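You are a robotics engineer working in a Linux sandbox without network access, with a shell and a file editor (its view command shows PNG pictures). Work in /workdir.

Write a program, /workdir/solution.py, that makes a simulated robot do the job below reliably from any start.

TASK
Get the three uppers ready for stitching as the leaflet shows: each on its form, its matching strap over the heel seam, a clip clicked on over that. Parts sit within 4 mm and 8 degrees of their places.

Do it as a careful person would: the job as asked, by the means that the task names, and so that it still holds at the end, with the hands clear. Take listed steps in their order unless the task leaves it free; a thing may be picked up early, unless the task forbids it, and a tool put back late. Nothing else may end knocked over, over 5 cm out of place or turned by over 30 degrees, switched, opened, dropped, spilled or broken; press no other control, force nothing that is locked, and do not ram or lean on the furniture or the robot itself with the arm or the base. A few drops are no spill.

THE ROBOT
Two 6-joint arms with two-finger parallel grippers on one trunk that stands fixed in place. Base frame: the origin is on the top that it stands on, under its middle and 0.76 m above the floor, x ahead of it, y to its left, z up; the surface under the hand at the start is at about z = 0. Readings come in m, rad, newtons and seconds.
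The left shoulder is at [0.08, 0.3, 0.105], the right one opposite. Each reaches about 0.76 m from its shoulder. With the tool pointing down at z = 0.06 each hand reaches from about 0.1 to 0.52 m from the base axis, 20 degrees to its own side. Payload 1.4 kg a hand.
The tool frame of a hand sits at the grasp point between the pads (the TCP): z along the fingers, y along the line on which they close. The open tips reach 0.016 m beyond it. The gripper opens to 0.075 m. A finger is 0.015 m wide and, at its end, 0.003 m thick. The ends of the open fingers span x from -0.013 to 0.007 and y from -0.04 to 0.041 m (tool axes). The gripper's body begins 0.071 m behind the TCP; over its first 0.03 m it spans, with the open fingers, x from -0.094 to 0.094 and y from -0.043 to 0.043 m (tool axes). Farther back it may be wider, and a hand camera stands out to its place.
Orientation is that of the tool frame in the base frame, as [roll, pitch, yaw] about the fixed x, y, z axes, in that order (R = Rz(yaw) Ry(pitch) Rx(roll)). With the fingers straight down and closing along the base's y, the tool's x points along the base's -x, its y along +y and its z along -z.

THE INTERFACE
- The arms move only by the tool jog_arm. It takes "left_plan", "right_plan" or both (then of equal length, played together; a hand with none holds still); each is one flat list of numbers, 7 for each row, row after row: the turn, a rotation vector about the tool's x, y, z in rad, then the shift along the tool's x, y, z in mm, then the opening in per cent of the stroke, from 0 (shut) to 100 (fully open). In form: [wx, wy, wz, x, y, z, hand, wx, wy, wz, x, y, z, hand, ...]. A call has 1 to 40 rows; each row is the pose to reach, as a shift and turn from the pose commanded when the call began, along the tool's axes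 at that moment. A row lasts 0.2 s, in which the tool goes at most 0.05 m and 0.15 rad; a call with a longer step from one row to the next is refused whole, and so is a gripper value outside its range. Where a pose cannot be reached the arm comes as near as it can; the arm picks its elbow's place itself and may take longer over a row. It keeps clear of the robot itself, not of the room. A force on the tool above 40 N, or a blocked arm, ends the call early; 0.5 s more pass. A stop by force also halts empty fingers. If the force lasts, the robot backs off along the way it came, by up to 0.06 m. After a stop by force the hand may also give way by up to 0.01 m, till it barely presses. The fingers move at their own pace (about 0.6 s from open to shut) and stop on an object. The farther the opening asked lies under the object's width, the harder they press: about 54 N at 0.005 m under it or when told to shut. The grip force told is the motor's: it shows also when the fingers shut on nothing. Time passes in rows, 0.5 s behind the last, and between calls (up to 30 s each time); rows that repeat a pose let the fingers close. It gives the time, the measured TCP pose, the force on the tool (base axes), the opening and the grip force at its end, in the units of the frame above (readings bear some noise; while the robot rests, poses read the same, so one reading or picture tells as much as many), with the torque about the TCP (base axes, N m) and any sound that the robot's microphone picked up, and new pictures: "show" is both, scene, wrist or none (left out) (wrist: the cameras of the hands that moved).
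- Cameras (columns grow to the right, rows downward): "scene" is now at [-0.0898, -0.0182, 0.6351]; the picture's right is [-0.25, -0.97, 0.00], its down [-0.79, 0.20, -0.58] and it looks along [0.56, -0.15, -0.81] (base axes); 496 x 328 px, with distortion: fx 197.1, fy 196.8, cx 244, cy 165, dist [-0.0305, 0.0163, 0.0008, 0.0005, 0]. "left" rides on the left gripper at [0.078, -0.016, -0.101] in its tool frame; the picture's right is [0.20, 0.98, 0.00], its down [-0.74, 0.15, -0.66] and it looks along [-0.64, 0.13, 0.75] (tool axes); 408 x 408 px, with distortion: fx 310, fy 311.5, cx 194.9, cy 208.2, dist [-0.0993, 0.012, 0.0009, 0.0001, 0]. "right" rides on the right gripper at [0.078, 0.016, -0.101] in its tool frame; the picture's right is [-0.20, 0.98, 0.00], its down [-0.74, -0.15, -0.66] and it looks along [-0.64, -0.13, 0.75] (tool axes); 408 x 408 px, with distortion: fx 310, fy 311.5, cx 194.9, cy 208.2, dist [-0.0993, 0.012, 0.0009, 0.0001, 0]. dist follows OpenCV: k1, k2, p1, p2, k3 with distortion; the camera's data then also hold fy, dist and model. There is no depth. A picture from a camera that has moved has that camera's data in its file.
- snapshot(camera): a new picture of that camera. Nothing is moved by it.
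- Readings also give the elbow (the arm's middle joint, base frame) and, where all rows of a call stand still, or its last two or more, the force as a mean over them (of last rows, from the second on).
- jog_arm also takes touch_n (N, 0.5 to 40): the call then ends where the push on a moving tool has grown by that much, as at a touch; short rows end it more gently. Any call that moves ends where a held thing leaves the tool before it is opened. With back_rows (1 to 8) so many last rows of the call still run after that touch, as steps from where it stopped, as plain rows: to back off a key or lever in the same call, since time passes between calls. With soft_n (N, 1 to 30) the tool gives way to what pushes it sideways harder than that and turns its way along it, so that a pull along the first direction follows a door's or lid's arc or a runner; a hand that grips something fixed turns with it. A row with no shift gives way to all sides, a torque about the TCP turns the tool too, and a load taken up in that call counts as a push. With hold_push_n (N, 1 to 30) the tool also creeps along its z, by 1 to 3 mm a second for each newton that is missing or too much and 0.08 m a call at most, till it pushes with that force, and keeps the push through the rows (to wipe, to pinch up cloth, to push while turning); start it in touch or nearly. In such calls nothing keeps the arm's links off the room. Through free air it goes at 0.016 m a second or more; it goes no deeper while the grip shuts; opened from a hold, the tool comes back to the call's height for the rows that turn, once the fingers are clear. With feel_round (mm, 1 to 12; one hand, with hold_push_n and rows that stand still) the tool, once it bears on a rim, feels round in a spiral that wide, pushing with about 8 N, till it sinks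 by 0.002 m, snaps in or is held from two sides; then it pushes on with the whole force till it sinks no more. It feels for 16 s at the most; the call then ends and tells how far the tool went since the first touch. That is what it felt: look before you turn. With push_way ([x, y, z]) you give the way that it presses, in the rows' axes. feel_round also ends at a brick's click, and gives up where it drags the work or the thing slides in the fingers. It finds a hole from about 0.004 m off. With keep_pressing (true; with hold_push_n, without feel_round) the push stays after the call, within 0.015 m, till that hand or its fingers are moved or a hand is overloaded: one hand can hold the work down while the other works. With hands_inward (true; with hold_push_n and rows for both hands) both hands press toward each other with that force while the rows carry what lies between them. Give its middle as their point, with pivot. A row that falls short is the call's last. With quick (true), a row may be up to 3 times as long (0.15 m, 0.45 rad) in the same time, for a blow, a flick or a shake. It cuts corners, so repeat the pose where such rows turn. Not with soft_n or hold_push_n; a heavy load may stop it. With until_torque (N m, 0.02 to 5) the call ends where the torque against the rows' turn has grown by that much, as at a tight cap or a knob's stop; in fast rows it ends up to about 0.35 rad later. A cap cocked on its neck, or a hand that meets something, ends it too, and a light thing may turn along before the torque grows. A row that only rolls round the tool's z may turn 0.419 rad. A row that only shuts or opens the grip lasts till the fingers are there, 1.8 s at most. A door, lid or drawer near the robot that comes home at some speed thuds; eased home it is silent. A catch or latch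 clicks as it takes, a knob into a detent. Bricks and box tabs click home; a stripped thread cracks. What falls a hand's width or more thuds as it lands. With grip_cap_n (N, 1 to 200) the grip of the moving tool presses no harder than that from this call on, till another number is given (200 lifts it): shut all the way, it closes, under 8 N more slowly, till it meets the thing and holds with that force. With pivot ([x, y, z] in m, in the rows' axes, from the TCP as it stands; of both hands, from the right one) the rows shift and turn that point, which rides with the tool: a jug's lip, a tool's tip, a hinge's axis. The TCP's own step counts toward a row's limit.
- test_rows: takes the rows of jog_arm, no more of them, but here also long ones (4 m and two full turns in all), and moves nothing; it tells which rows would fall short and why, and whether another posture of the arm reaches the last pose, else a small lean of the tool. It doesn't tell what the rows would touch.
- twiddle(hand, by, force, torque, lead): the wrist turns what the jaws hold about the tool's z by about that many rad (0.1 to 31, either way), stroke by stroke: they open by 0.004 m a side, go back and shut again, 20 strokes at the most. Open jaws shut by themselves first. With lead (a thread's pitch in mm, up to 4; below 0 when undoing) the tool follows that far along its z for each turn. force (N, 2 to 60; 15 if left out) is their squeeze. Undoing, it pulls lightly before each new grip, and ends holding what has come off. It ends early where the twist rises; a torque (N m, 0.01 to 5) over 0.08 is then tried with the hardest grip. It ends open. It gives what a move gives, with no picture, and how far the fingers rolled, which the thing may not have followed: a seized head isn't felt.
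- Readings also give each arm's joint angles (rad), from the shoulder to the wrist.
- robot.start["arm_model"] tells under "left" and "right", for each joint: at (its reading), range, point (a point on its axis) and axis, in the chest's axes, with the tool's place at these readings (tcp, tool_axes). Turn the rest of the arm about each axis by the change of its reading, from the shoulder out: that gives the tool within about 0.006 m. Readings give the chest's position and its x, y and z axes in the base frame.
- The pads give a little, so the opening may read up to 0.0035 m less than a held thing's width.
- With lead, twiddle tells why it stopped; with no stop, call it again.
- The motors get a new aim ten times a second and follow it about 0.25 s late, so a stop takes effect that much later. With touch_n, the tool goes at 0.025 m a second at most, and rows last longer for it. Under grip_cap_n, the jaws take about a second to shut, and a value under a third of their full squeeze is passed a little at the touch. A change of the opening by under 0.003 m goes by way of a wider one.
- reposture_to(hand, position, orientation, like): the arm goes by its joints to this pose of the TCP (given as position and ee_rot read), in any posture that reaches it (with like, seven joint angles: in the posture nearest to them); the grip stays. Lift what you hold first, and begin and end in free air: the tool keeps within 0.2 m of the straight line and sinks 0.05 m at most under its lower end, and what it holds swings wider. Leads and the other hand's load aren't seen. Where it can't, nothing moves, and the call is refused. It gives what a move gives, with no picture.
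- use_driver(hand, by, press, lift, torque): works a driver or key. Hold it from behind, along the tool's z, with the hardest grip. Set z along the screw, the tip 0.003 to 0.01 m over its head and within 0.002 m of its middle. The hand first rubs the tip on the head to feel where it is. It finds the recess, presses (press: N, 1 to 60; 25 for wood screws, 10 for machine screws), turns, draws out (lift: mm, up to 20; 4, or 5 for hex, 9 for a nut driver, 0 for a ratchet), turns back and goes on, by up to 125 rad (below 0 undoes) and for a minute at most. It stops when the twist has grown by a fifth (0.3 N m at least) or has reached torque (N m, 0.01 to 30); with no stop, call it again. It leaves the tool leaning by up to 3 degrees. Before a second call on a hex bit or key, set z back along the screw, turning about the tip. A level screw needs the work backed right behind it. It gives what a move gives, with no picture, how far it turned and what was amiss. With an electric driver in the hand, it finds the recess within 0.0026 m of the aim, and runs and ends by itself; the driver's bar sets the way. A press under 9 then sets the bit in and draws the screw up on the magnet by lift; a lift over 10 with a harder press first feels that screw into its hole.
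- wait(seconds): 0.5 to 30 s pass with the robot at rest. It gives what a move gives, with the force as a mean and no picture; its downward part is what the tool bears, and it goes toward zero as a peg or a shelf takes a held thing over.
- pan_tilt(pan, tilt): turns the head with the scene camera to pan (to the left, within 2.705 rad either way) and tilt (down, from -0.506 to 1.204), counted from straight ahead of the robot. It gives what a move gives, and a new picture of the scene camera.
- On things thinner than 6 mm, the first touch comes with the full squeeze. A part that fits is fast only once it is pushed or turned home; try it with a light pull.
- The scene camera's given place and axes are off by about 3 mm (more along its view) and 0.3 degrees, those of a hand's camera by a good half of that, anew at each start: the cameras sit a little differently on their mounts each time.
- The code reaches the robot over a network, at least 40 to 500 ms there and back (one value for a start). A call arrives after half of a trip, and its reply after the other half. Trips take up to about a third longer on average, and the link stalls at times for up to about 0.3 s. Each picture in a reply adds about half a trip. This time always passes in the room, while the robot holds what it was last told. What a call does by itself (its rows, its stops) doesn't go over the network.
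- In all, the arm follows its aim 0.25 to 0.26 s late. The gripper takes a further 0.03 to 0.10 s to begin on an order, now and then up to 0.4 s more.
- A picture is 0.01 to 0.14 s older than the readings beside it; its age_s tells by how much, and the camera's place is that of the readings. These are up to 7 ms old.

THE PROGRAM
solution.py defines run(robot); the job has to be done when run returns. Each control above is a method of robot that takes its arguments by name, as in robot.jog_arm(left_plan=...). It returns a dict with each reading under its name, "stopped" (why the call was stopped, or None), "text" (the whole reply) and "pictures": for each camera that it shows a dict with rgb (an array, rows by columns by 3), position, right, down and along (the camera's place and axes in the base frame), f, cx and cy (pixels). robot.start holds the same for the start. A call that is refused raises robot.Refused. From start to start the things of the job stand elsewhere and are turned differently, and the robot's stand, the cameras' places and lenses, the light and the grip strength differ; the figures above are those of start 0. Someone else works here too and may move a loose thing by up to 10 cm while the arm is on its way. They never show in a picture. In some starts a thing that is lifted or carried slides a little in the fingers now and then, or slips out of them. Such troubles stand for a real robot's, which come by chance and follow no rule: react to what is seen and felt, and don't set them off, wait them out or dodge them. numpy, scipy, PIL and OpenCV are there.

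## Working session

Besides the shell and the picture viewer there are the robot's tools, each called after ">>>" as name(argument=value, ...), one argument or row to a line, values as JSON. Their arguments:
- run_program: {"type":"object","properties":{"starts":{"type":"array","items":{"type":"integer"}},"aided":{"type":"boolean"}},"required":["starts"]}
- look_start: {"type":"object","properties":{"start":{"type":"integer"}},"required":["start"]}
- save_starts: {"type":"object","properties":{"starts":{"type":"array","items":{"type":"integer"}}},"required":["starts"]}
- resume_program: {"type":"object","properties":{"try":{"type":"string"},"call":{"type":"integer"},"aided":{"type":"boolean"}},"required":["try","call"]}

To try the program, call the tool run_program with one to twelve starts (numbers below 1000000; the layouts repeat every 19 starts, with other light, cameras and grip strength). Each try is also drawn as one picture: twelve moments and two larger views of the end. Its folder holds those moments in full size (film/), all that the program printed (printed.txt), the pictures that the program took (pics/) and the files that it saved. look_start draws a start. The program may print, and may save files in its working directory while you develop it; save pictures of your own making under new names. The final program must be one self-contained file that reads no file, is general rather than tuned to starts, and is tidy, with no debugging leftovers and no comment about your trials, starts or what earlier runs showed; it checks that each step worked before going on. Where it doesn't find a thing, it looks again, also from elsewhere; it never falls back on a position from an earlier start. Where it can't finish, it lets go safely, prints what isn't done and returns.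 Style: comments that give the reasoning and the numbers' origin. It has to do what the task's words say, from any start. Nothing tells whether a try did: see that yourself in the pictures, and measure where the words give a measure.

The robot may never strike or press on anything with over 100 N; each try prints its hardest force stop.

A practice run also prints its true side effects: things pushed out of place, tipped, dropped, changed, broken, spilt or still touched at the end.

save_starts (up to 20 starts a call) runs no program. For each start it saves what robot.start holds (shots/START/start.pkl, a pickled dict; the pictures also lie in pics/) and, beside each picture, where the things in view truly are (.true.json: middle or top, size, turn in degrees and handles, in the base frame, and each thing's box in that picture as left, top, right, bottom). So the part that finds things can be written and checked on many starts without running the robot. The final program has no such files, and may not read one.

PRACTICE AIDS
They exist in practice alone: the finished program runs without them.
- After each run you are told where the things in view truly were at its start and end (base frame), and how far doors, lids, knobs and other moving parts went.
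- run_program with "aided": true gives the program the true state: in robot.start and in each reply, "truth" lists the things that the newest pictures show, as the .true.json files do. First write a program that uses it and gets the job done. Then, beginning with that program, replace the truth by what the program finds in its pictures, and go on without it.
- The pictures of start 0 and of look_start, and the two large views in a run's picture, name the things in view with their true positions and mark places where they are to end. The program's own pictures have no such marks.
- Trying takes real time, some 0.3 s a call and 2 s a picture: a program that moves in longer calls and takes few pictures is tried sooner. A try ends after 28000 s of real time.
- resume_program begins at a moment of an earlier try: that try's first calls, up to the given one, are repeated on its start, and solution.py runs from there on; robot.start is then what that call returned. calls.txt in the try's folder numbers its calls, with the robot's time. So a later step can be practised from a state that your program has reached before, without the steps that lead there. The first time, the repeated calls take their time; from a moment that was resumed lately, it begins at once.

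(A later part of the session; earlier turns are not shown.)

>>> run_program(
  starts=[96,97,98,99,100,101,102,103,104,105],
)

```text
start 96: the program ran to its end; ended at 517 s after 375 calls; force stops 0; side effects: none; picture: runs/038_start96/film.png
truly, at the start (base frame, m): red moulded upper middle [0.467, -0.684, 0.027], turned 173.0 degrees; black moulded upper middle [0.351, -0.07, 0.028], turned -89.0 degrees; black folded strap middle [0.249, -0.622, 0.043], turned -55.0 degrees; blue moulded upper middle [0.195, 0.117, 0.029], turned 61.0 degrees; blue folded strap middle [0.276, -0.66, 0.043], turned -55.0 degrees; binding clip middle [0.208, -0.651, 0.04], turned -55.0 degrees; binding clip middle [0.235, -0.689, 0.04], turned -55.0 degrees; binding clip middle [0.262, -0.728, 0.04], turned -55.0 degrees; gel heel pad middle [0.375, 0.37, 0.018], turned -90.0 degrees; white bow middle [0.45, 0.375, 0.005], turned -82.0 degrees; forefoot cushion middle [0.313, 0.37, 0.017], turned -90.0 degrees; parts rest middle [0.3, 0.412, 0.008], turned -90.0 degrees; leaflet middle [0.593, -0.297, 0.135], turned -89.0 degrees; steel shank middle [0.24, 0.37, 0.017], turned -90.0 degrees; right insole middle [0.295, 0.45, 0.017], turned -90.0 degrees; low heel middle [0.458, 0.547, 0.007], turned -86.0 degrees
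truly, at the end (base frame, m): red moulded upper middle [0.341, -0.216, 0.039], turned -90.0 degrees; black moulded upper middle [0.344, -0.329, 0.04], turned -90.0 degrees; black folded strap middle [0.226, -0.328, 0.047], turned -92.0 degrees; blue moulded upper middle [0.347, -0.445, 0.041], turned -90.0 degrees; blue folded strap middle [0.226, -0.441, 0.049], turned -91.0 degrees; binding clip middle [0.227, -0.216, 0.068], turned 90.0 degrees; binding clip middle [0.227, -0.329, 0.07], turned -92.0 degrees; binding clip middle [0.226, -0.444, 0.072], turned -91.0 degrees; right insole middle [0.295, 0.45, 0.017], turned -90.0 degrees; parts rest middle [0.3, 0.412, 0.008], turned -90.0 degrees; forefoot cushion middle [0.313, 0.37, 0.017], turned -90.0 degrees; right cup sole middle [0.3, 0.547, 0.007], turned -88.0 degrees; gel heel pad middle [0.375, 0.37, 0.018], turned -90.0 degrees; steel shank middle [0.24, 0.37, 0.017], turned -90.0 degrees; strap holder middle [0.254, -0.675, 0.032], turned -55.0 degrees; right pink upper middle [0.303, 0.633, 0.022], turned -92.0 degrees
Trouble: the blue upper has left the fingers.
All three uppers are ready for stitching.

start 97: the program ran to its end; ended at 648 s after 374 calls; force stops 0; side effects: none; picture: runs/038_start97/film.png
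truly, at the start (base frame, m): red moulded upper middle [0.405, -0.665, 0.027], turned -177.0 degrees; red folded strap middle [0.306, -0.705, 0.043], turned -61.0 degrees; black moulded upper middle [0.313, -0.087, 0.028], turned -87.0 degrees; black folded strap middle [0.261, -0.622, 0.043], turned -61.0 degrees; blue moulded upper middle [0.298, 0.133, 0.029], turned -148.0 degrees; blue folded strap middle [0.284, -0.663, 0.043], turned -61.0 degrees; binding clip middle [0.217, -0.646, 0.04], turned -61.0 degrees; binding clip middle [0.24, -0.687, 0.04], turned -61.0 degrees; binding clip middle [0.262, -0.729, 0.04], turned -61.0 degrees; gel heel pad middle [0.375, 0.37, 0.018], turned -90.0 degrees; white bow middle [0.45, 0.375, 0.005], turned -82.0 degrees; forefoot cushion middle [0.313, 0.37, 0.017], turned -90.0 degrees; parts rest middle [0.3, 0.412, 0.008], turned -90.0 degrees; leaflet middle [0.594, -0.36, 0.135], turned -88.0 degrees; steel shank middle [0.24, 0.37, 0.017], turned -90.0 degrees; right insole middle [0.295, 0.45, 0.017], turned -90.0 degrees
truly, at the end (base frame, m): red moulded upper middle [0.341, -0.216, 0.039], turned -90.0 degrees; red folded strap middle [0.226, -0.216, 0.046], turned -90.0 degrees; black moulded upper middle [0.343, -0.329, 0.04], turned -90.0 degrees; black folded strap middle [0.226, -0.327, 0.047], turned -92.0 degrees; blue moulded upper middle [0.348, -0.445, 0.041], turned -90.0 degrees; blue folded strap middle [0.227, -0.443, 0.049], turned -93.0 degrees; binding clip middle [0.226, -0.216, 0.068], turned 91.0 degrees; binding clip middle [0.226, -0.329, 0.07], turned -91.0 degrees; binding clip middle [0.228, -0.444, 0.072], turned -91.0 degrees; right insole middle [0.295, 0.45, 0.017],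 turned -90.0 degrees; parts rest middle [0.3, 0.412, 0.008], turned -90.0 degrees; forefoot cushion middle [0.313, 0.37, 0.017], turned -90.0 degrees; gel heel pad middle [0.375, 0.37, 0.018], turned -90.0 degrees; strap holder middle [0.262, -0.675, 0.032], turned -61.0 degrees; low heel middle [0.458, 0.547, 0.007], turned -86.0 degrees; white bow middle [0.45, 0.375, 0.005], turned -82.0 degrees
All three uppers are ready for stitching.

start 98: the program ran to its end; ended at 624 s after 428 calls; force stops 0; side effects: none; picture: runs/038_start98/film.png
truly, at the start (base frame, m): red moulded upper middle [0.319, -0.593, 0.027], turned -167.0 degrees; red folded strap middle [0.198, -0.572, 0.043], turned -93.0 degrees; black moulded upper middle [0.309, 0.016, 0.028], turned -93.0 degrees; black folded strap middle [0.202, -0.478, 0.043], turned -93.0 degrees; blue moulded upper middle [0.229, 0.157, 0.029], turned -96.0 degrees; blue folded strap middle [0.2, -0.525, 0.043], turned -93.0 degrees; binding clip middle [0.152, -0.476, 0.04], turned -93.0 degrees; binding clip middle [0.15, -0.523, 0.04], turned -93.0 degrees; binding clip middle [0.148, -0.57, 0.04], turned -93.0 degrees; leaflet middle [0.549, -0.221, 0.135], turned -92.0 degrees; white bow middle [0.4, 0.475, 0.005], turned -82.0 degrees; parts rest middle [0.25, 0.512, 0.008], turned -90.0 degrees; steel shank middle [0.19, 0.47, 0.017], turned -90.0 degrees; right insole middle [0.245, 0.55, 0.017], turned -90.0 degrees; strap holder middle [0.175, -0.524, 0.032], turned -93.0 degrees; low heel middle [0.408, 0.647, 0.007], turned -86.0 degrees
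truly, at the end (base frame, m): red moulded upper middle [0.291, -0.115, 0.039], turned -89.0 degrees; black moulded upper middle [0.294, -0.23, 0.04], turned -90.0 degrees; blue moulded upper middle [0.298, -0.344, 0.041], turned -90.0 degrees; binding clip middle [0.177, -0.116, 0.068], turned 89.0 degrees; binding clip middle [0.177, -0.23, 0.07], turned 90.0 degrees; binding clip middle [0.177, -0.344, 0.072], turned -91.0 degrees; forefoot cushion middle [0.263, 0.47, 0.017], turned -90.0 degrees; strap holder middle [0.175, -0.524, 0.032], turned -93.0 degrees; parts rest middle [0.25, 0.512, 0.008], turned -90.0 degrees; white bow middle [0.4, 0.475, 0.005], turned -82.0 degrees; leaflet middle [0.549, -0.221, 0.135], turned -92.0 degrees
All three uppers are ready for stitching.

start 99: the program ran to its end; ended at 776 s after 480 calls; force stops 0; side effects: none; picture: runs/038_start99/film.png
truly, at the start (base frame, m): red moulded upper middle [0.402, -0.553, 0.027], turned -159.0 degrees; black moulded upper middle [0.339, 0.019, 0.028], turned -88.0 degrees; blue moulded upper middle [0.308, 0.166, 0.029], turned -81.0 degrees; binding clip middle [0.115, -0.529, 0.04], turned -52.0 degrees; binding clip middle [0.144, -0.566, 0.04], turned -52.0 degrees; binding clip middle [0.173, -0.603, 0.04], turned -52.0 degrees; gel heel pad middle [0.375, 0.47, 0.018], turned -90.0 degrees; leaflet middle [0.604, -0.246, 0.135], turned -90.0 degrees; white bow middle [0.45, 0.475, 0.005], turned -82.0 degrees; parts rest middle [0.3, 0.512, 0.008], turned -90.0 degrees; right insole middle [0.295, 0.55, 0.017], turned -90.0 degrees; strap holder middle [0.164, -0.55, 0.032], turned -52.0 degrees; right cup sole middle [0.3, 0.647, 0.007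], turned -88.0 degrees
truly, at the end (base frame, m): red moulded upper middle [0.34, -0.115, 0.039], turned -90.0 degrees; black moulded upper middle [0.343, -0.23, 0.04], turned -91.0 degrees; blue moulded upper middle [0.347, -0.345, 0.041], turned -90.0 degrees; binding clip middle [0.226, -0.116, 0.068], turned 90.0 degrees; binding clip middle [0.226, -0.228, 0.07], turned 90.0 degrees; binding clip middle [0.226, -0.345, 0.072], turned -91.0 degrees; forefoot cushion middle [0.313, 0.47, 0.017], turned -90.0 degrees; steel shank middle [0.24, 0.47, 0.017], turned -90.0 degrees; gel heel pad middle [0.375, 0.47, 0.018], turned -90.0 degrees; parts rest middle [0.3, 0.512, 0.008], turned -90.0 degrees; strap holder middle [0.164, -0.55, 0.032], turned -52.0 degrees; white bow middle [0.45, 0.475, 0.005], turned -82.0 degrees; leaflet middle [0.604, -0.246, 0.135], turned -90.0 degrees
All three uppers are ready for stitching.

start 100: the program ran to its end; ended at 609 s after 441 calls; force stops 0; side effects: none; picture: runs/038_start100/film.png
truly, at the start (base frame, m): red moulded upper middle [0.403, -0.593, 0.027], turned -163.0 degrees; red folded strap middle [0.159, -0.568, 0.043], turned -118.0 degrees; black moulded upper middle [0.303, 0.012, 0.028], turned -91.0 degrees; black folded strap middle [0.202, -0.485, 0.043], turned -118.0 degrees; blue moulded upper middle [0.346, 0.17, 0.029], turned -77.0 degrees; blue folded strap middle [0.18, -0.527, 0.043], turned -118.0 degrees; binding clip middle [0.158, -0.462, 0.04], turned -118.0 degrees; binding clip middle [0.136, -0.504, 0.04], turned -118.0 degrees; binding clip middle [0.114, -0.545, 0.04], turned -118.0 degrees; gel heel pad middle [0.375, 0.47, 0.018], turned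 -90.0 degrees; leaflet middle [0.595, -0.201, 0.135], turned -89.0 degrees; forefoot cushion middle [0.313, 0.47, 0.017], turned -90.0 degrees; white bow middle [0.45, 0.475, 0.005], turned -82.0 degrees; parts rest middle [0.3, 0.512, 0.008], turned -90.0 degrees; strap holder middle [0.158, -0.515, 0.032], turned -118.0 degrees
truly, at the end (base frame, m): red moulded upper middle [0.342, -0.114, 0.039], turned -90.0 degrees; black moulded upper middle [0.344, -0.229, 0.04], turned -90.0 degrees; blue moulded upper middle [0.347, -0.344, 0.041], turned -90.0 degrees; binding clip middle [0.227, -0.114, 0.068], turned 91.0 degrees; binding clip middle [0.227, -0.229, 0.07], turned 90.0 degrees; binding clip middle [0.226, -0.344, 0.072], turned -90.0 degrees; parts rest middle [0.3, 0.512, 0.008], turned -90.0 degrees; strap holder middle [0.158, -0.515, 0.032], turned -118.0 degrees; white bow middle [0.45, 0.475, 0.005], turned -82.0 degrees
All three uppers are ready for stitching.

start 101: the program ran to its end; ended at 716 s after 511 calls; force stops 0; side effects: none; picture: runs/038_start101/film.png
truly, at the start (base frame, m): red moulded upper middle [0.477, -0.633, 0.027], turned -174.0 degrees; red folded strap middle [0.309, -0.676, 0.043], turned -82.0 degrees; black moulded upper middle [0.349, -0.042, 0.028], turned -90.0 degrees; black folded strap middle [0.295, -0.583, 0.043], turned -82.0 degrees; blue moulded upper middle [0.223, 0.15, 0.029], turned -129.0 degrees; blue folded strap middle [0.302, -0.629, 0.043], turned -82.0 degrees; binding clip middle [0.246, -0.59, 0.04], turned -82.0 degrees; binding clip middle [0.253, -0.636, 0.04], turned -82.0 degrees; binding clip middle [0.259, -0.683, 0.04], turned -82.0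 degrees; gel heel pad middle [0.375, 0.42, 0.018], turned -90.0 degrees; white bow middle [0.45, 0.425, 0.005], turned -82.0 degrees; forefoot cushion middle [0.313, 0.42, 0.017], turned -90.0 degrees; leaflet middle [0.606, -0.266, 0.135], turned -90.0 degrees; parts rest middle [0.3, 0.462, 0.008], turned -90.0 degrees; right insole middle [0.295, 0.5, 0.017], turned -90.0 degrees; right cup sole middle [0.3, 0.597, 0.007], turned -88.0 degrees
truly, at the end (base frame, m): red moulded upper middle [0.341, -0.165, 0.039], turned -89.0 degrees; black moulded upper middle [0.345, -0.279, 0.04], turned -90.0 degrees; blue moulded upper middle [0.348, -0.395, 0.041], turned -91.0 degrees; blue folded strap middle [0.228, -0.392, 0.049], turned -93.0 degrees; binding clip middle [0.226, -0.166, 0.068], turned 90.0 degrees; binding clip middle [0.228, -0.28, 0.07], turned -92.0 degrees; binding clip middle [0.228, -0.394, 0.072], turned -93.0 degrees; forefoot cushion middle [0.313, 0.42, 0.017], turned -90.0 degrees; parts rest middle [0.3, 0.462, 0.008], turned -90.0 degrees; steel shank middle [0.24, 0.42, 0.017], turned -90.0 degrees; gel heel pad middle [0.375, 0.42, 0.018], turned -90.0 degrees; strap holder middle [0.277, -0.633, 0.032], turned -82.0 degrees; white bow middle [0.45, 0.425, 0.005], turned -82.0 degrees; leaflet middle [0.606, -0.266, 0.135], turned -90.0 degrees
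Trouble: the clip did not go home.
All three uppers are ready for stitching.

start 102: the program ran to its end; ended at 673 s after 444 calls; force stops 0; side effects: none; picture: runs/038_start102/film.png
truly, at the start (base frame, m): red moulded upper middle [0.406, -0.543, 0.027], turned -180.0 degrees; red folded strap middle [0.202, -0.599, 0.043], turned -87.0 degrees; black moulded upper middle [0.197, -0.019, 0.028], turned 88.0 degrees; black folded strap middle [0.196, -0.506, 0.043], turned -87.0 degrees; blue moulded upper middle [0.201, 0.194, 0.029], turned 1.0 degrees; blue folded strap middle [0.199, -0.552, 0.043], turned -87.0 degrees; binding clip middle [0.147, -0.509, 0.04], turned -87.0 degrees; binding clip middle [0.149, -0.555, 0.04], turned -87.0 degrees; binding clip middle [0.152, -0.602, 0.04], turned -87.0 degrees; leaflet middle [0.598, -0.267, 0.135], turned -87.0 degrees; gel heel pad middle [0.375, 0.47, 0.018], turned -90.0 degrees; white bow middle [0.45, 0.475, 0.005], turned -82.0 degrees; parts rest middle [0.3, 0.512, 0.008], turned -90.0 degrees; right insole middle [0.295, 0.55, 0.017], turned -90.0 degrees; strap holder middle [0.174, -0.554, 0.032], turned -87.0 degrees
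truly, at the end (base frame, m): red moulded upper middle [0.341, -0.115, 0.039], turned -90.0 degrees; black moulded upper middle [0.344, -0.23, 0.04], turned -90.0 degrees; blue moulded upper middle [0.348, -0.344, 0.041], turned -90.0 degrees; binding clip middle [0.227, -0.115, 0.068], turned 90.0 degrees; binding clip middle [0.226, -0.229, 0.07], turned 90.0 degrees; binding clip middle [0.227, -0.344, 0.072], turned -91.0 degrees; parts rest middle [0.3, 0.512, 0.008], turned -90.0 degrees; strap holder middle [0.174, -0.554, 0.032], turned -87.0 degrees; white bow middle [0.45, 0.475, 0.005], turned -82.0 degrees; leaflet middle [0.598, -0.267, 0.135], turned -87.0 degrees
All three uppers are ready for stitching.

start 103: the program ran to its end; ended at 594 s after 441 calls; force stops 0; side effects: none; picture: runs/038_start103/film.png
truly, at the start (base frame, m): red moulded upper middle [0.422, -0.599, 0.027], turned 172.0 degrees; black moulded upper middle [0.297, -0.03, 0.028], turned -87.0 degrees; blue moulded upper middle [0.269, 0.156, 0.029], turned -44.0 degrees; gel heel pad middle [0.375, 0.42, 0.018], turned -90.0 degrees; white bow middle [0.45, 0.425, 0.005], turned -82.0 degrees; forefoot cushion middle [0.313, 0.42, 0.017], turned -90.0 degrees; leaflet middle [0.598, -0.236, 0.135], turned -91.0 degrees; parts rest middle [0.3, 0.462, 0.008], turned -90.0 degrees; right insole middle [0.295, 0.5, 0.017], turned -90.0 degrees; right cup sole middle [0.3, 0.597, 0.007], turned -88.0 degrees; strap holder middle [0.216, -0.595, 0.032], turned -58.0 degrees
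truly, at the end (base frame, m): red moulded upper middle [0.341, -0.165, 0.039], turned -89.0 degrees; black moulded upper middle [0.344, -0.28, 0.04], turned -91.0 degrees; blue moulded upper middle [0.349, -0.394, 0.041], turned -90.0 degrees; binding clip middle [0.227, -0.166, 0.068], turned 90.0 degrees; binding clip middle [0.227, -0.279, 0.07], turned -92.0 degrees; binding clip middle [0.228, -0.395, 0.072], turned -91.0 degrees; forefoot cushion middle [0.313, 0.42, 0.017], turned -90.0 degrees; parts rest middle [0.3, 0.462, 0.008], turned -90.0 degrees; strap holder middle [0.216, -0.595, 0.032], turned -58.0 degrees; steel shank middle [0.24, 0.42, 0.017], turned -90.0 degrees; gel heel pad middle [0.375, 0.42, 0.018], turned -90.0 degrees; white bow middle [0.45, 0.425, 0.005], turned -82.0 degrees
All three uppers are ready for stitching.

start 104: the program ran to its end; ended at 592 s after 447 calls; force stops 0; side effects: none; picture: runs/038_start104/film.png
truly, at the start (base frame, m): red moulded upper middle [0.484, -0.551, 0.027], turned -179.0 degrees; red folded strap middle [0.271, -0.555, 0.043], turned -68.0 degrees; black moulded upper middle [0.336, 0.01, 0.028], turned -86.0 degrees; blue moulded upper middle [0.288, 0.151, 0.029], turned -101.0 degrees; blue folded strap middle [0.254, -0.512, 0.043], turned -68.0 degrees; binding clip middle [0.19, -0.487, 0.04], turned -68.0 degrees; binding clip middle [0.207, -0.53, 0.04], turned -68.0 degrees; binding clip middle [0.225, -0.574, 0.04], turned -68.0 degrees; gel heel pad middle [0.375, 0.47, 0.018], turned -90.0 degrees; forefoot cushion middle [0.313, 0.47, 0.017], turned -90.0 degrees; white bow middle [0.45, 0.475, 0.005], turned -82.0 degrees; leaflet middle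 [0.598, -0.194, 0.135], turned -88.0 degrees; parts rest middle [0.3, 0.512, 0.008], turned -90.0 degrees; strap holder middle [0.23, -0.521, 0.032], turned -68.0 degrees
truly, at the end (base frame, m): red moulded upper middle [0.342, -0.116, 0.039], turned -90.0 degrees; black moulded upper middle [0.343, -0.23, 0.04], turned -90.0 degrees; black folded strap middle [0.226, -0.229, 0.047], turned -92.0 degrees; blue moulded upper middle [0.347, -0.344, 0.041], turned -90.0 degrees; blue folded strap middle [0.226, -0.342, 0.049], turned -92.0 degrees; binding clip middle [0.227, -0.116, 0.068], turned 90.0 degrees; binding clip middle [0.226, -0.23, 0.07], turned 90.0 degrees; binding clip middle [0.226, -0.344, 0.072], turned -92.0 degrees; forefoot cushion middle [0.313, 0.47, 0.017], turned -90.0 degrees; strap holder middle [0.23, -0.521, 0.032], turned -68.0 degrees; gel heel pad middle [0.375, 0.47, 0.018], turned -90.0 degrees; steel shank middle [0.24, 0.47, 0.017], turned -90.0 degrees; parts rest middle [0.3, 0.512, 0.008], turned -90.0 degrees; right insole middle [0.295, 0.55, 0.017], turned -90.0 degrees; white bow middle [0.45, 0.475, 0.005], turned -82.0 degrees; right cup sole middle [0.3, 0.647, 0.007], turned -88.0 degrees
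Trouble: the red upper has left the fingers.
All three uppers are ready for stitching.

start 105: the program ran to its end; ended at 539 s after 427 calls; force stops 0; side effects: none; picture: runs/038_start105/film.png
truly, at the start (base frame, m): red moulded upper middle [0.337, -0.593, 0.027], turned 159.0 degrees; red folded strap middle [0.164, -0.556, 0.043], turned -111.0 degrees; black moulded upper middle [0.348, 0.025, 0.028], turned -90.0 degrees; black folded strap middle [0.198, -0.468, 0.043], turned -111.0 degrees; blue moulded upper middle [0.329, 0.214, 0.029], turned -62.0 degrees; blue folded strap middle [0.181, -0.512, 0.043], turned -111.0 degrees; binding clip middle [0.152, -0.45, 0.04], turned -111.0 degrees; binding clip middle [0.135, -0.494, 0.04], turned -111.0 degrees; binding clip middle [0.117, -0.538, 0.04], turned -111.0 degrees; leaflet middle [0.592, -0.256, 0.135], turned -89.0 degrees; gel heel pad middle [0.375, 0.47, 0.018], turned -90.0 degrees; forefoot cushion middle [0.313, 0.47, 0.017], turned -90.0 degrees; white bow middle [0.45, 0.475, 0.005], turned -82.0 degrees; parts rest middle [0.3, 0.512, 0.008], turned -90.0 degrees; right insole middle [0.295, 0.55, 0.017], turned -90.0 degrees; strap holder middle [0.158, -0.503, 0.032], turned -111.0 degrees
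truly, at the end (base frame, m): red moulded upper middle [0.341, -0.114, 0.039], turned -90.0 degrees; black moulded upper middle [0.344, -0.229, 0.04], turned -90.0 degrees; blue moulded upper middle [0.347, -0.344, 0.041], turned -90.0 degrees; blue folded strap middle [0.227, -0.342, 0.049], turned -90.0 degrees; binding clip middle [0.227, -0.115, 0.068], turned 91.0 degrees; binding clip middle [0.227, -0.23, 0.07], turned -92.0 degrees; binding clip middle [0.226, -0.344, 0.072], turned -90.0 degrees; parts rest middle [0.3, 0.512, 0.008], turned -90.0 degrees; strap holder middle [0.157, -0.503, 0.032], turned -111.0 degrees; white bow middle [0.45, 0.475, 0.005], turned -82.0 degrees; leaflet middle [0.592, -0.256, 0.135], turned -89.0 degrees
All three uppers are ready for stitching.
```

```bash
cd /workdir && cat > chk.py <<'EOF'
import sys, glob, cv2, numpy as np
run, starts = sys.argv[1], sys.argv[2:]
rows = []
for s in starts:
    fs = sorted(glob.glob(f'runs/{run}_start{s}/pics/*_right.png'), key=lambda f: int(f.split('/')[-1].split('_')[0]))[-3:]
    row = []
    for f in fs:
        im = cv2.imread(f)[70:250, 105:285]
        im = cv2.resize(im, (250, 250), interpolation=cv2.INTER_CUBIC)
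        im = np.uint8(255 * (im / 255.) ** 0.65)
        cv2.putText(im, s + ' ' + f.split('/')[-1][:3], (4, 16), 0, .55, (255, 255, 255), 2)
        row.append(im)
    rows.append(np.hstack(row))
if len(rows) % 2: rows.append(rows[0] * 0)
cv2.imwrite('v/chk.png', np.vstack([np.hstack(rows[i:i + 2]) for i in range(0, len(rows), 2)]))
EOF
python3 chk.py 038 96 97 98 99 100 101 102 103 104 105
```

```text
(no output)
```

View /workdir/v/chk.png

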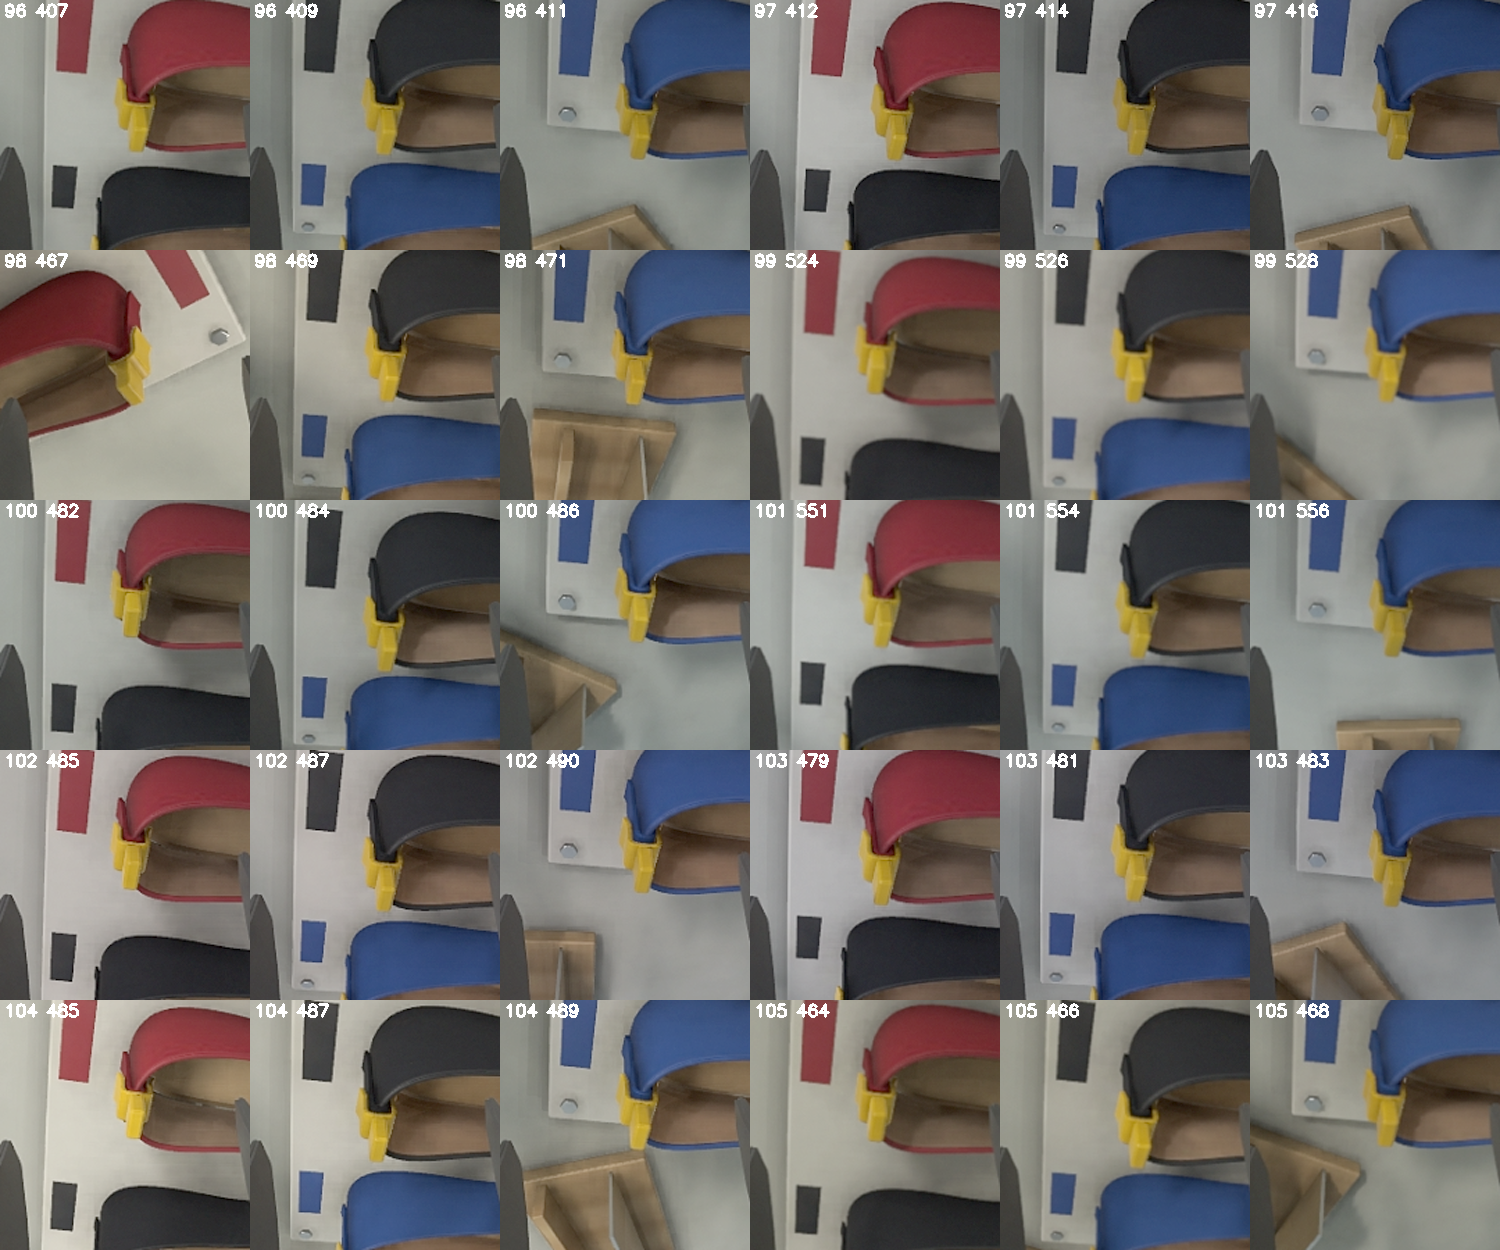

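>>> run_program(
  starts=[106,107,108,109,110,111,112,113,114],
)

```text
start 106: the program ran to its end; ended at 548 s after 433 calls; force stops 0; side effects: none; picture: runs/039_start106/film.png
truly, at the start (base frame, m): red moulded upper middle [0.248, -0.675, 0.027], turned -154.0 degrees; red folded strap middle [0.056, -0.664, 0.043], turned -122.0 degrees; black moulded upper middle [0.302, -0.064, 0.028], turned -86.0 degrees; black folded strap middle [0.105, -0.584, 0.043], turned -122.0 degrees; blue moulded upper middle [0.287, 0.077, 0.029], turned 105.0 degrees; blue folded strap middle [0.08, -0.624, 0.043], turned -122.0 degrees; binding clip middle [0.062, -0.558, 0.04], turned -122.0 degrees; binding clip middle [0.038, -0.598, 0.04], turned -122.0 degrees; binding clip middle [0.013, -0.638, 0.04], turned -122.0 degrees; white bow middle [0.4, 0.375, 0.005], turned -82.0 degrees; gel heel pad middle [0.325, 0.37, 0.018], turned -90.0 degrees; leaflet middle [0.546, -0.319, 0.135], turned -93.0 degrees; forefoot cushion middle [0.263, 0.37, 0.017], turned -90.0 degrees; parts rest middle [0.25, 0.412, 0.008], turned -90.0 degrees; right insole middle [0.245, 0.45, 0.017], turned -90.0 degrees; low heel middle [0.408, 0.547, 0.007], turned -86.0 degrees
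truly, at the end (base frame, m): red moulded upper middle [0.29, -0.215, 0.039], turned -90.0 degrees; black moulded upper middle [0.293, -0.33, 0.04], turned -90.0 degrees; blue moulded upper middle [0.299, -0.445, 0.041], turned -90.0 degrees; binding clip middle [0.175, -0.216, 0.068], turned 90.0 degrees; binding clip middle [0.176, -0.33, 0.07], turned -91.0 degrees; right insole middle [0.245, 0.45, 0.017], turned -90.0 degrees; gel heel pad middle [0.325, 0.37, 0.018], turned -90.0 degrees; parts rest middle [0.25, 0.412, 0.008], turned -90.0 degrees; forefoot cushion middle [0.263, 0.37, 0.017], turned -90.0 degrees; low heel middle [0.408, 0.547, 0.007], turned -86.0 degrees; white bow middle [0.4, 0.375, 0.005], turned -82.0 degrees; steel shank middle [0.19, 0.37, 0.017], turned -90.0 degrees; strap holder middle [0.058, -0.61, 0.032], turned -122.0 degrees; leaflet middle [0.546, -0.319, 0.135], turned -93.0 degrees; leaflet middle [0.544, 0.8, 0.133], turned -90.0 degrees
All three uppers are ready for stitching.

start 107: the program ran to its end; ended at 738 s after 553 calls; force stops 0; side effects: none; picture: runs/039_start107/film.png
truly, at the start (base frame, m): red moulded upper middle [0.532, -0.549, 0.027], turned -171.0 degrees; red folded strap middle [0.166, -0.577, 0.043], turned -95.0 degrees; black moulded upper middle [0.334, 0.008, 0.028], turned -87.0 degrees; black folded strap middle [0.174, -0.483, 0.043], turned -95.0 degrees; blue moulded upper middle [0.332, 0.213, 0.029], turned -138.0 degrees; blue folded strap middle [0.17, -0.53, 0.043], turned -95.0 degrees; binding clip middle [0.125, -0.479, 0.04], turned -95.0 degrees; binding clip middle [0.12, -0.526, 0.04], turned -95.0 degrees; binding clip middle [0.116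, -0.572, 0.04], turned -95.0 degrees; gel heel pad middle [0.375, 0.47, 0.018], turned -90.0 degrees; white bow middle [0.45, 0.475, 0.005], turned -82.0 degrees; leaflet middle [0.595, -0.179, 0.135], turned -87.0 degrees; parts rest middle [0.3, 0.512, 0.008], turned -90.0 degrees; right insole middle [0.295, 0.55, 0.017], turned -90.0 degrees; strap holder middle [0.145, -0.528, 0.032], turned -95.0 degrees; right cup sole middle [0.3, 0.647, 0.007], turned -88.0 degrees
truly, at the end (base frame, m): red moulded upper middle [0.34, -0.115, 0.039], turned -90.0 degrees; black moulded upper middle [0.343, -0.229, 0.04], turned -90.0 degrees; blue moulded upper middle [0.346, -0.344, 0.041], turned -90.0 degrees; blue folded strap middle [0.225, -0.343, 0.049], turned -91.0 degrees; binding clip middle [0.226, -0.116, 0.068], turned 90.0 degrees; binding clip middle [0.225, -0.229, 0.07], turned 90.0 degrees; binding clip middle [0.225, -0.344, 0.072], turned -91.0 degrees; forefoot cushion middle [0.313, 0.47, 0.017], turned -90.0 degrees; steel shank middle [0.24, 0.47, 0.017], turned -90.0 degrees; gel heel pad middle [0.375, 0.47, 0.018], turned -90.0 degrees; parts rest middle [0.3, 0.512, 0.008], turned -90.0 degrees; right insole middle [0.295, 0.55, 0.017], turned -90.0 degrees; strap holder middle [0.145, -0.528, 0.032], turned -95.0 degrees; white bow middle [0.45, 0.475, 0.005], turned -82.0 degrees; right cup sole middle [0.3, 0.647, 0.007], turned -88.0 degrees; low heel middle [0.458, 0.647, 0.007], turned -86.0 degrees
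Trouble: the red upper has left the fingers.
Trouble: the red strap has left the fingers.
All three uppers are ready for stitching.

start 108: the program ran to its end; ended at 578 s after 454 calls; force stops 0; side effects: none; picture: runs/039_start108/film.png
truly, at the start (base frame, m): red moulded upper middle [0.445, -0.597, 0.027], turned 166.0 degrees; red folded strap middle [0.154, -0.58, 0.043], turned -98.0 degrees; black moulded upper middle [0.361, 0.02, 0.028], turned -90.0 degrees; black folded strap middle [0.166, -0.487, 0.043], turned -98.0 degrees; blue moulded upper middle [0.296, 0.147, 0.029], turned -101.0 degrees; blue folded strap middle [0.16, -0.534, 0.043], turned -98.0 degrees; binding clip middle [0.116, -0.481, 0.04], turned -98.0 degrees; binding clip middle [0.11, -0.527, 0.04], turned -98.0 degrees; binding clip middle [0.104, -0.574, 0.04], turned -98.0 degrees; gel heel pad middle [0.375, 0.47, 0.018], turned -90.0 degrees; leaflet middle [0.595, -0.235, 0.135], turned -89.0 degrees; white bow middle [0.45, 0.475, 0.005], turned -82.0 degrees; parts rest middle [0.3, 0.512, 0.008], turned -90.0 degrees; right insole middle [0.295, 0.55, 0.017], turned -90.0 degrees; strap holder middle [0.135, -0.53, 0.032], turned -98.0 degrees; right cup sole middle [0.3, 0.647, 0.007], turned -88.0 degrees
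truly, at the end (base frame, m): red moulded upper middle [0.341, -0.116, 0.039], turned -90.0 degrees; black moulded upper middle [0.343, -0.23, 0.04], turned -90.0 degrees; blue moulded upper middle [0.347, -0.344, 0.041], turned -90.0 degrees; binding clip middle [0.226, -0.116, 0.068], turned 90.0 degrees; binding clip middle [0.226, -0.231, 0.07], turned 91.0 degrees; binding clip middle [0.226, -0.344, 0.072], turned -90.0 degrees; gel heel pad middle [0.375, 0.47, 0.018], turned -90.0 degrees; parts rest middle [0.3, 0.512, 0.008], turned -90.0 degrees; strap holder middle [0.135, -0.53, 0.032], turned -98.0 degrees; white bow middle [0.45, 0.475, 0.005], turned -82.0 degrees
All three uppers are ready for stitching.

start 109: the program ran to its end; ended at 722 s after 422 calls; force stops 0; side effects: none; picture: runs/039_start109/film.png
truly, at the start (base frame, m): red moulded upper middle [0.466, -0.611, 0.027], turned -147.0 degrees; red folded strap middle [0.186, -0.662, 0.043], turned -127.0 degrees; black moulded upper middle [0.199, -0.025, 0.028], turned -74.0 degrees; black folded strap middle [0.243, -0.586, 0.043], turned -127.0 degrees; blue moulded upper middle [0.133, 0.143, 0.029], turned 109.0 degrees; blue folded strap middle [0.214, -0.624, 0.043], turned -127.0 degrees; binding clip middle [0.202, -0.556, 0.04], turned -127.0 degrees; binding clip middle [0.174, -0.594, 0.04], turned -127.0 degrees; binding clip middle [0.146, -0.632, 0.04], turned -127.0 degrees; leaflet middle [0.551, -0.243, 0.135], turned -92.0 degrees; white bow middle [0.4, 0.425, 0.005], turned -82.0 degrees; gel heel pad middle [0.325, 0.42, 0.018], turned -90.0 degrees; forefoot cushion middle [0.263, 0.42, 0.017], turned -90.0 degrees; parts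 rest middle [0.25, 0.462, 0.008], turned -90.0 degrees; right insole middle [0.245, 0.5, 0.017], turned -90.0 degrees; strap holder middle [0.194, -0.609, 0.032], turned -127.0 degrees
truly, at the end (base frame, m): red moulded upper middle [0.29, -0.165, 0.039], turned -89.0 degrees; black moulded upper middle [0.293, -0.28, 0.04], turned -89.0 degrees; black folded strap middle [0.175, -0.283, 0.047], turned -89.0 degrees; blue moulded upper middle [0.297, -0.394, 0.041], turned -90.0 degrees; blue folded strap middle [0.176, -0.393, 0.049], turned -91.0 degrees; binding clip middle [0.176, -0.166, 0.068], turned 91.0 degrees; binding clip middle [0.176, -0.282, 0.07], turned 90.0 degrees; binding clip middle [0.176, -0.394, 0.072], turned -91.0 degrees; gel heel pad middle [0.325, 0.42, 0.018], turned -90.0 degrees; right insole middle [0.245, 0.5, 0.017], turned -90.0 degrees; forefoot cushion middle [0.263, 0.42, 0.017], turned -90.0 degrees; parts rest middle [0.25, 0.462, 0.008], turned -90.0 degrees; strap holder middle [0.195, -0.609, 0.032], turned -127.0 degrees; white bow middle [0.4, 0.425, 0.005], turned -82.0 degrees; steel shank middle [0.19, 0.42, 0.017], turned -90.0 degrees; right cup sole middle [0.25, 0.597, 0.007], turned -88.0 degrees
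Trouble: the blue upper is not where it was.
All three uppers are ready for stitching.

start 110: the program ran to its end; ended at 668 s after 438 calls; force stops 0; side effects: none; picture: runs/039_start110/film.png
truly, at the start (base frame, m): red moulded upper middle [0.348, -0.568, 0.027], turned 160.0 degrees; red folded strap middle [0.165, -0.55, 0.043], turned -80.0 degrees; black moulded upper middle [0.291, 0.025, 0.028], turned -86.0 degrees; black folded strap middle [0.149, -0.457, 0.043], turned -80.0 degrees; blue moulded upper middle [0.322, 0.221, 0.029], turned -86.0 degrees; blue folded strap middle [0.157, -0.503, 0.043], turned -80.0 degrees; binding clip middle [0.1, -0.465, 0.04], turned -80.0 degrees; binding clip middle [0.108, -0.512, 0.04], turned -80.0 degrees; binding clip middle [0.115, -0.558, 0.04], turned -80.0 degrees; leaflet middle [0.592, -0.234, 0.135], turned -90.0 degrees; gel heel pad middle [0.375, 0.47, 0.018], turned -90.0 degrees; white bow middle [0.45, 0.475, 0.005], turned -82.0 degrees; parts rest middle [0.3, 0.512, 0.008], turned -90.0 degrees; strap holder middle [0.132, -0.508, 0.032], turned -80.0 degrees
truly, at the end (base frame, m): red moulded upper middle [0.34, -0.115, 0.039], turned -90.0 degrees; red folded strap middle [0.225, -0.116, 0.046], turned -90.0 degrees; black moulded upper middle [0.344, -0.23, 0.04], turned -90.0 degrees; blue moulded upper middle [0.347, -0.344, 0.041], turned -90.0 degrees; binding clip middle [0.226, -0.115, 0.068], turned 89.0 degrees; binding clip middle [0.226, -0.229, 0.07], turned 90.0 degrees; binding clip middle [0.226, -0.344, 0.072], turned -90.0 degrees; gel heel pad middle [0.375, 0.47, 0.018], turned -90.0 degrees; parts rest middle [0.3, 0.512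, 0.008], turned -90.0 degrees; strap holder middle [0.132, -0.508, 0.032], turned -80.0 degrees; white bow middle [0.45, 0.475, 0.005], turned -82.0 degrees
All three uppers are ready for stitching.

start 111: the program ran to its end; ended at 562 s after 394 calls; force stops 0; side effects: none; picture: runs/039_start111/film.png
truly, at the start (base frame, m): red moulded upper middle [0.437, -0.55, 0.027], turned 171.0 degrees; red folded strap middle [0.259, -0.636, 0.043], turned -117.0 degrees; black moulded upper middle [0.28, 0.012, 0.028], turned -88.0 degrees; black folded strap middle [0.301, -0.552, 0.043], turned -117.0 degrees; blue moulded upper middle [0.258, 0.216, 0.029], turned -100.0 degrees; blue folded strap middle [0.28, -0.594, 0.043], turned -117.0 degrees; binding clip middle [0.257, -0.529, 0.04], turned -117.0 degrees; binding clip middle [0.235, -0.571, 0.04], turned -117.0 degrees; binding clip middle [0.214, -0.613, 0.04], turned -117.0 degrees; white bow middle [0.45, 0.475, 0.005], turned -82.0 degrees; leaflet middle [0.606, -0.203, 0.135], turned -90.0 degrees; parts rest middle [0.3, 0.512, 0.008], turned -90.0 degrees; right insole middle [0.295, 0.55, 0.017], turned -90.0 degrees; strap holder middle [0.258, -0.583, 0.032], turned -117.0 degrees; right cup sole middle [0.3, 0.647, 0.007], turned -88.0 degrees
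truly, at the end (base frame, m): red moulded upper middle [0.34, -0.115, 0.039], turned -90.0 degrees; black moulded upper middle [0.343, -0.23, 0.04], turned -89.0 degrees; blue moulded upper middle [0.347, -0.344, 0.041], turned -90.0 degrees; binding clip middle [0.226, -0.116, 0.068], turned -90.0 degrees; binding clip middle [0.226, -0.231, 0.07], turned 90.0 degrees; binding clip middle [0.226, -0.344, 0.072], turned -91.0 degrees; parts rest middle [0.3, 0.512, 0.008], turned -90.0 degrees; strap holder middle [0.257, -0.582, 0.032], turned -117.0 degrees; white bow middle [0.45, 0.475, 0.005], turned -82.0 degrees
All three uppers are ready for stitching.

start 112: the program ran to its end; ended at 677 s after 430 calls; force stops 0; side effects: none; picture: runs/039_start112/film.png
truly, at the start (base frame, m): red moulded upper middle [0.427, -0.583, 0.027], turned -165.0 degrees; red folded strap middle [0.169, -0.558, 0.043], turned -103.0 degrees; black moulded upper middle [0.295, 0.052, 0.028], turned -77.0 degrees; black folded strap middle [0.191, -0.467, 0.043], turned -103.0 degrees; blue moulded upper middle [0.302, 0.227, 0.029], turned -83.0 degrees; blue folded strap middle [0.18, -0.513, 0.043], turned -103.0 degrees; binding clip middle [0.142, -0.455, 0.04], turned -103.0 degrees; binding clip middle [0.131, -0.501, 0.04], turned -103.0 degrees; binding clip middle [0.12, -0.547, 0.04], turned -103.0 degrees; leaflet middle [0.549, -0.226, 0.135], turned -90.0 degrees; white bow middle [0.4, 0.475, 0.005], turned -82.0 degrees; parts rest middle [0.25, 0.512, 0.008], turned -90.0 degrees; steel shank middle [0.19, 0.47, 0.017], turned -90.0 degrees; right insole middle [0.245, 0.55, 0.017], turned -90.0 degrees; strap holder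 middle [0.155, -0.507, 0.032], turned -103.0 degrees; right cup sole middle [0.25, 0.647, 0.007], turned -88.0 degrees
truly, at the end (base frame, m): red moulded upper middle [0.29, -0.115, 0.039], turned -89.0 degrees; black moulded upper middle [0.293, -0.23, 0.04], turned -90.0 degrees; blue moulded upper middle [0.296, -0.344, 0.041], turned -90.0 degrees; binding clip middle [0.176, -0.116, 0.068], turned 90.0 degrees; binding clip middle [0.176, -0.23, 0.07], turned 90.0 degrees; binding clip middle [0.176, -0.344, 0.072], turned -91.0 degrees; gel heel pad middle [0.325, 0.47, 0.018], turned -90.0 degrees; forefoot cushion middle [0.263, 0.47, 0.017], turned -90.0 degrees; parts rest middle [0.25, 0.512, 0.008], turned -90.0 degrees; strap holder middle [0.155, -0.507, 0.032], turned -103.0 degrees; white bow middle [0.4, 0.475, 0.005], turned -82.0 degrees; leaflet middle [0.549, -0.226, 0.135], turned -90.0 degrees
All three uppers are ready for stitching.

start 113: the program ran to its end; ended at 610 s after 376 calls; force stops 0; side effects: none; picture: runs/039_start113/film.png
truly, at the start (base frame, m): red moulded upper middle [0.431, -0.67, 0.027], turned -161.0 degrees; red folded strap middle [0.303, -0.648, 0.043], turned -76.0 degrees; black moulded upper middle [0.286, -0.081, 0.028], turned -87.0 degrees; black folded strap middle [0.28, -0.557, 0.043], turned -76.0 degrees; blue moulded upper middle [0.206, 0.082, 0.029], turned -112.0 degrees; blue folded strap middle [0.291, -0.602, 0.043], turned -76.0 degrees; binding clip middle [0.231, -0.569, 0.04], turned -76.0 degrees; binding clip middle [0.243, -0.615, 0.04], turned -76.0 degrees; binding clip middle [0.254, -0.66, 0.04], turned -76.0 degrees; gel heel pad middle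 [0.375, 0.37, 0.018], turned -90.0 degrees; white bow middle [0.45, 0.375, 0.005], turned -82.0 degrees; forefoot cushion middle [0.313, 0.37, 0.017], turned -90.0 degrees; parts rest middle [0.3, 0.412, 0.008], turned -90.0 degrees; leaflet middle [0.592, -0.312, 0.135], turned -91.0 degrees; steel shank middle [0.24, 0.37, 0.017], turned -90.0 degrees; right insole middle [0.295, 0.45, 0.017], turned -90.0 degrees
truly, at the end (base frame, m): red moulded upper middle [0.34, -0.215, 0.039], turned -89.0 degrees; red folded strap middle [0.226, -0.215, 0.046], turned -90.0 degrees; black moulded upper middle [0.345, -0.33, 0.04], turned -90.0 degrees; black folded strap middle [0.227, -0.328, 0.047], turned -92.0 degrees; blue moulded upper middle [0.348, -0.444, 0.041], turned -90.0 degrees; blue folded strap middle [0.227, -0.443, 0.049], turned -91.0 degrees; binding clip middle [0.226, -0.216, 0.068], turned 90.0 degrees; binding clip middle [0.227, -0.329, 0.07], turned -92.0 degrees; binding clip middle [0.227, -0.444, 0.072], turned -92.0 degrees; right insole middle [0.295, 0.45, 0.017], turned -90.0 degrees; parts rest middle [0.3, 0.412, 0.008], turned -90.0 degrees; forefoot cushion middle [0.313, 0.37, 0.017], turned -90.0 degrees; strap holder middle [0.265, -0.609, 0.032], turned -75.0 degrees; gel heel pad middle [0.375, 0.37, 0.018], turned -90.0 degrees; white bow middle [0.45, 0.375, 0.005], turned -82.0 degrees; low heel middle [0.458, 0.547, 0.007], turned -86.0 degrees
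All three uppers are ready for stitching.

start 114: the program ran to its end; ended at 650 s after 493 calls; force stops 0; side effects: none; picture: runs/039_start114/film.png
truly, at the start (base frame, m): red moulded upper middle [0.389, -0.581, 0.027], turned -158.0 degrees; red folded strap middle [0.25, -0.627, 0.043], turned -94.0 degrees; black moulded upper middle [0.319, 0.006, 0.028], turned -88.0 degrees; black folded strap middle [0.257, -0.534, 0.043], turned -94.0 degrees; blue moulded upper middle [0.364, 0.168, 0.029], turned -85.0 degrees; blue folded strap middle [0.253, -0.581, 0.043], turned -94.0 degrees; binding clip middle [0.207, -0.53, 0.04], turned -94.0 degrees; binding clip middle [0.204, -0.577, 0.04], turned -94.0 degrees; binding clip middle [0.2, -0.624, 0.04], turned -94.0 degrees; gel heel pad middle [0.375, 0.47, 0.018], turned -90.0 degrees; leaflet middle [0.598, -0.216, 0.135], turned -88.0 degrees; forefoot cushion middle [0.313, 0.47, 0.017], turned -90.0 degrees; white bow middle [0.45, 0.475, 0.005], turned -82.0 degrees; parts rest middle [0.3, 0.512, 0.008], turned -90.0 degrees; right insole middle [0.295, 0.55, 0.017], turned -90.0 degrees; strap holder middle [0.228, -0.579, 0.032], turned -94.0 degrees
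truly, at the end (base frame, m): red moulded upper middle [0.341, -0.115, 0.039], turned -90.0 degrees; black moulded upper middle [0.345, -0.229, 0.04], turned -90.0 degrees; blue moulded upper middle [0.347, -0.345, 0.041], turned -91.0 degrees; blue folded strap middle [0.226, -0.341, 0.049], turned -92.0 degrees; binding clip middle [0.227, -0.115, 0.068], turned 91.0 degrees; binding clip middle [0.227, -0.229, 0.07], turned 90.0 degrees; binding clip middle [0.226, -0.344, 0.072], turned -92.0 degrees; strap holder middle [0.228, -0.579, 0.032], turned -94.0 degrees; gel heel pad middle [0.375, 0.47, 0.018], turned -90.0 degrees; parts rest middle [0.3, 0.512, 0.008], turned -90.0 degrees; white bow middle [0.45, 0.475, 0.005], turned -82.0 degrees
Trouble: the clip has left the fingers.
Trouble: the clip is not seen in the fingers.
All three uppers are ready for stitching.
```

```bash
cd /workdir && python3 chk.py 039 106 107 108 109 110 111 112 113 114; cmp solution.py bak/solution038.py && echo same; for s in 106 107 108 109 110 111 112 113 114; do echo $s $(cat runs/039_start$s/printed.txt | tr '\n' ' '); done; sed -n 1,40p solution.py; grep -n -i "start [0-9]\|trial\|earlier run\|debug\|truth\|open(" solution.py; awk 'length>120' solution.py | wc -l
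```

```text
same
106 All three uppers are ready for stitching.
107 Trouble: the red upper has left the fingers. Trouble: the red strap has left the fingers. All three uppers are ready for stitching.
108 All three uppers are ready for stitching.
109 Trouble: the blue upper is not where it was. All three uppers are ready for stitching.
110 All three uppers are ready for stitching.
111 All three uppers are ready for stitching.
112 All three uppers are ready for stitching.
113 All three uppers are ready for stitching.
114 Trouble: the clip has left the fingers. Trouble: the clip is not seen in the fingers. All three uppers are ready for stitching.
"""Put three uppers on their forms, hang the matching strap over each heel seam, clip it on.

The parts fit with about a millimetre of play, while the arm's readings are off by several
millimetres and degrees.  So nothing is done by the readings alone: models of the parts are
fitted to the colour borders in the pictures, and one Kalman filter keeps the arms' errors
and the parts' poses together.  Every step is checked in a new picture before the next.

Lengths are in m and angles in rad unless marked.  A pose is a 4 x 4 matrix.
"""
import contextlib
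import functools
import itertools
from collections import Counter, defaultdict, namedtuple
from dataclasses import dataclass, field, replace

import cv2
import numpy as np
from scipy.interpolate import CubicSpline
from scipy.ndimage import gaussian_filter
from scipy.spatial.transform import Rotation

MM = 1e-3
DEG = np.pi / 180
X, Y, Z = range(3)
UPWARD = np.eye(3)[Z]


# ------------------------------------------------------------------------------------ poses

def shift(x=0., y=0., z=0.):
    T = np.eye(4)
    T[:3, 3] = x, y, z
    return T


def turn(axis, angle):
    T = np.eye(4)
    a, b = (axis + 1) % 3, (axis + 2) % 3
    T[a, a] = T[b, b] = np.cos(angle)
    T[b, a] = np.sin(angle)
0
```

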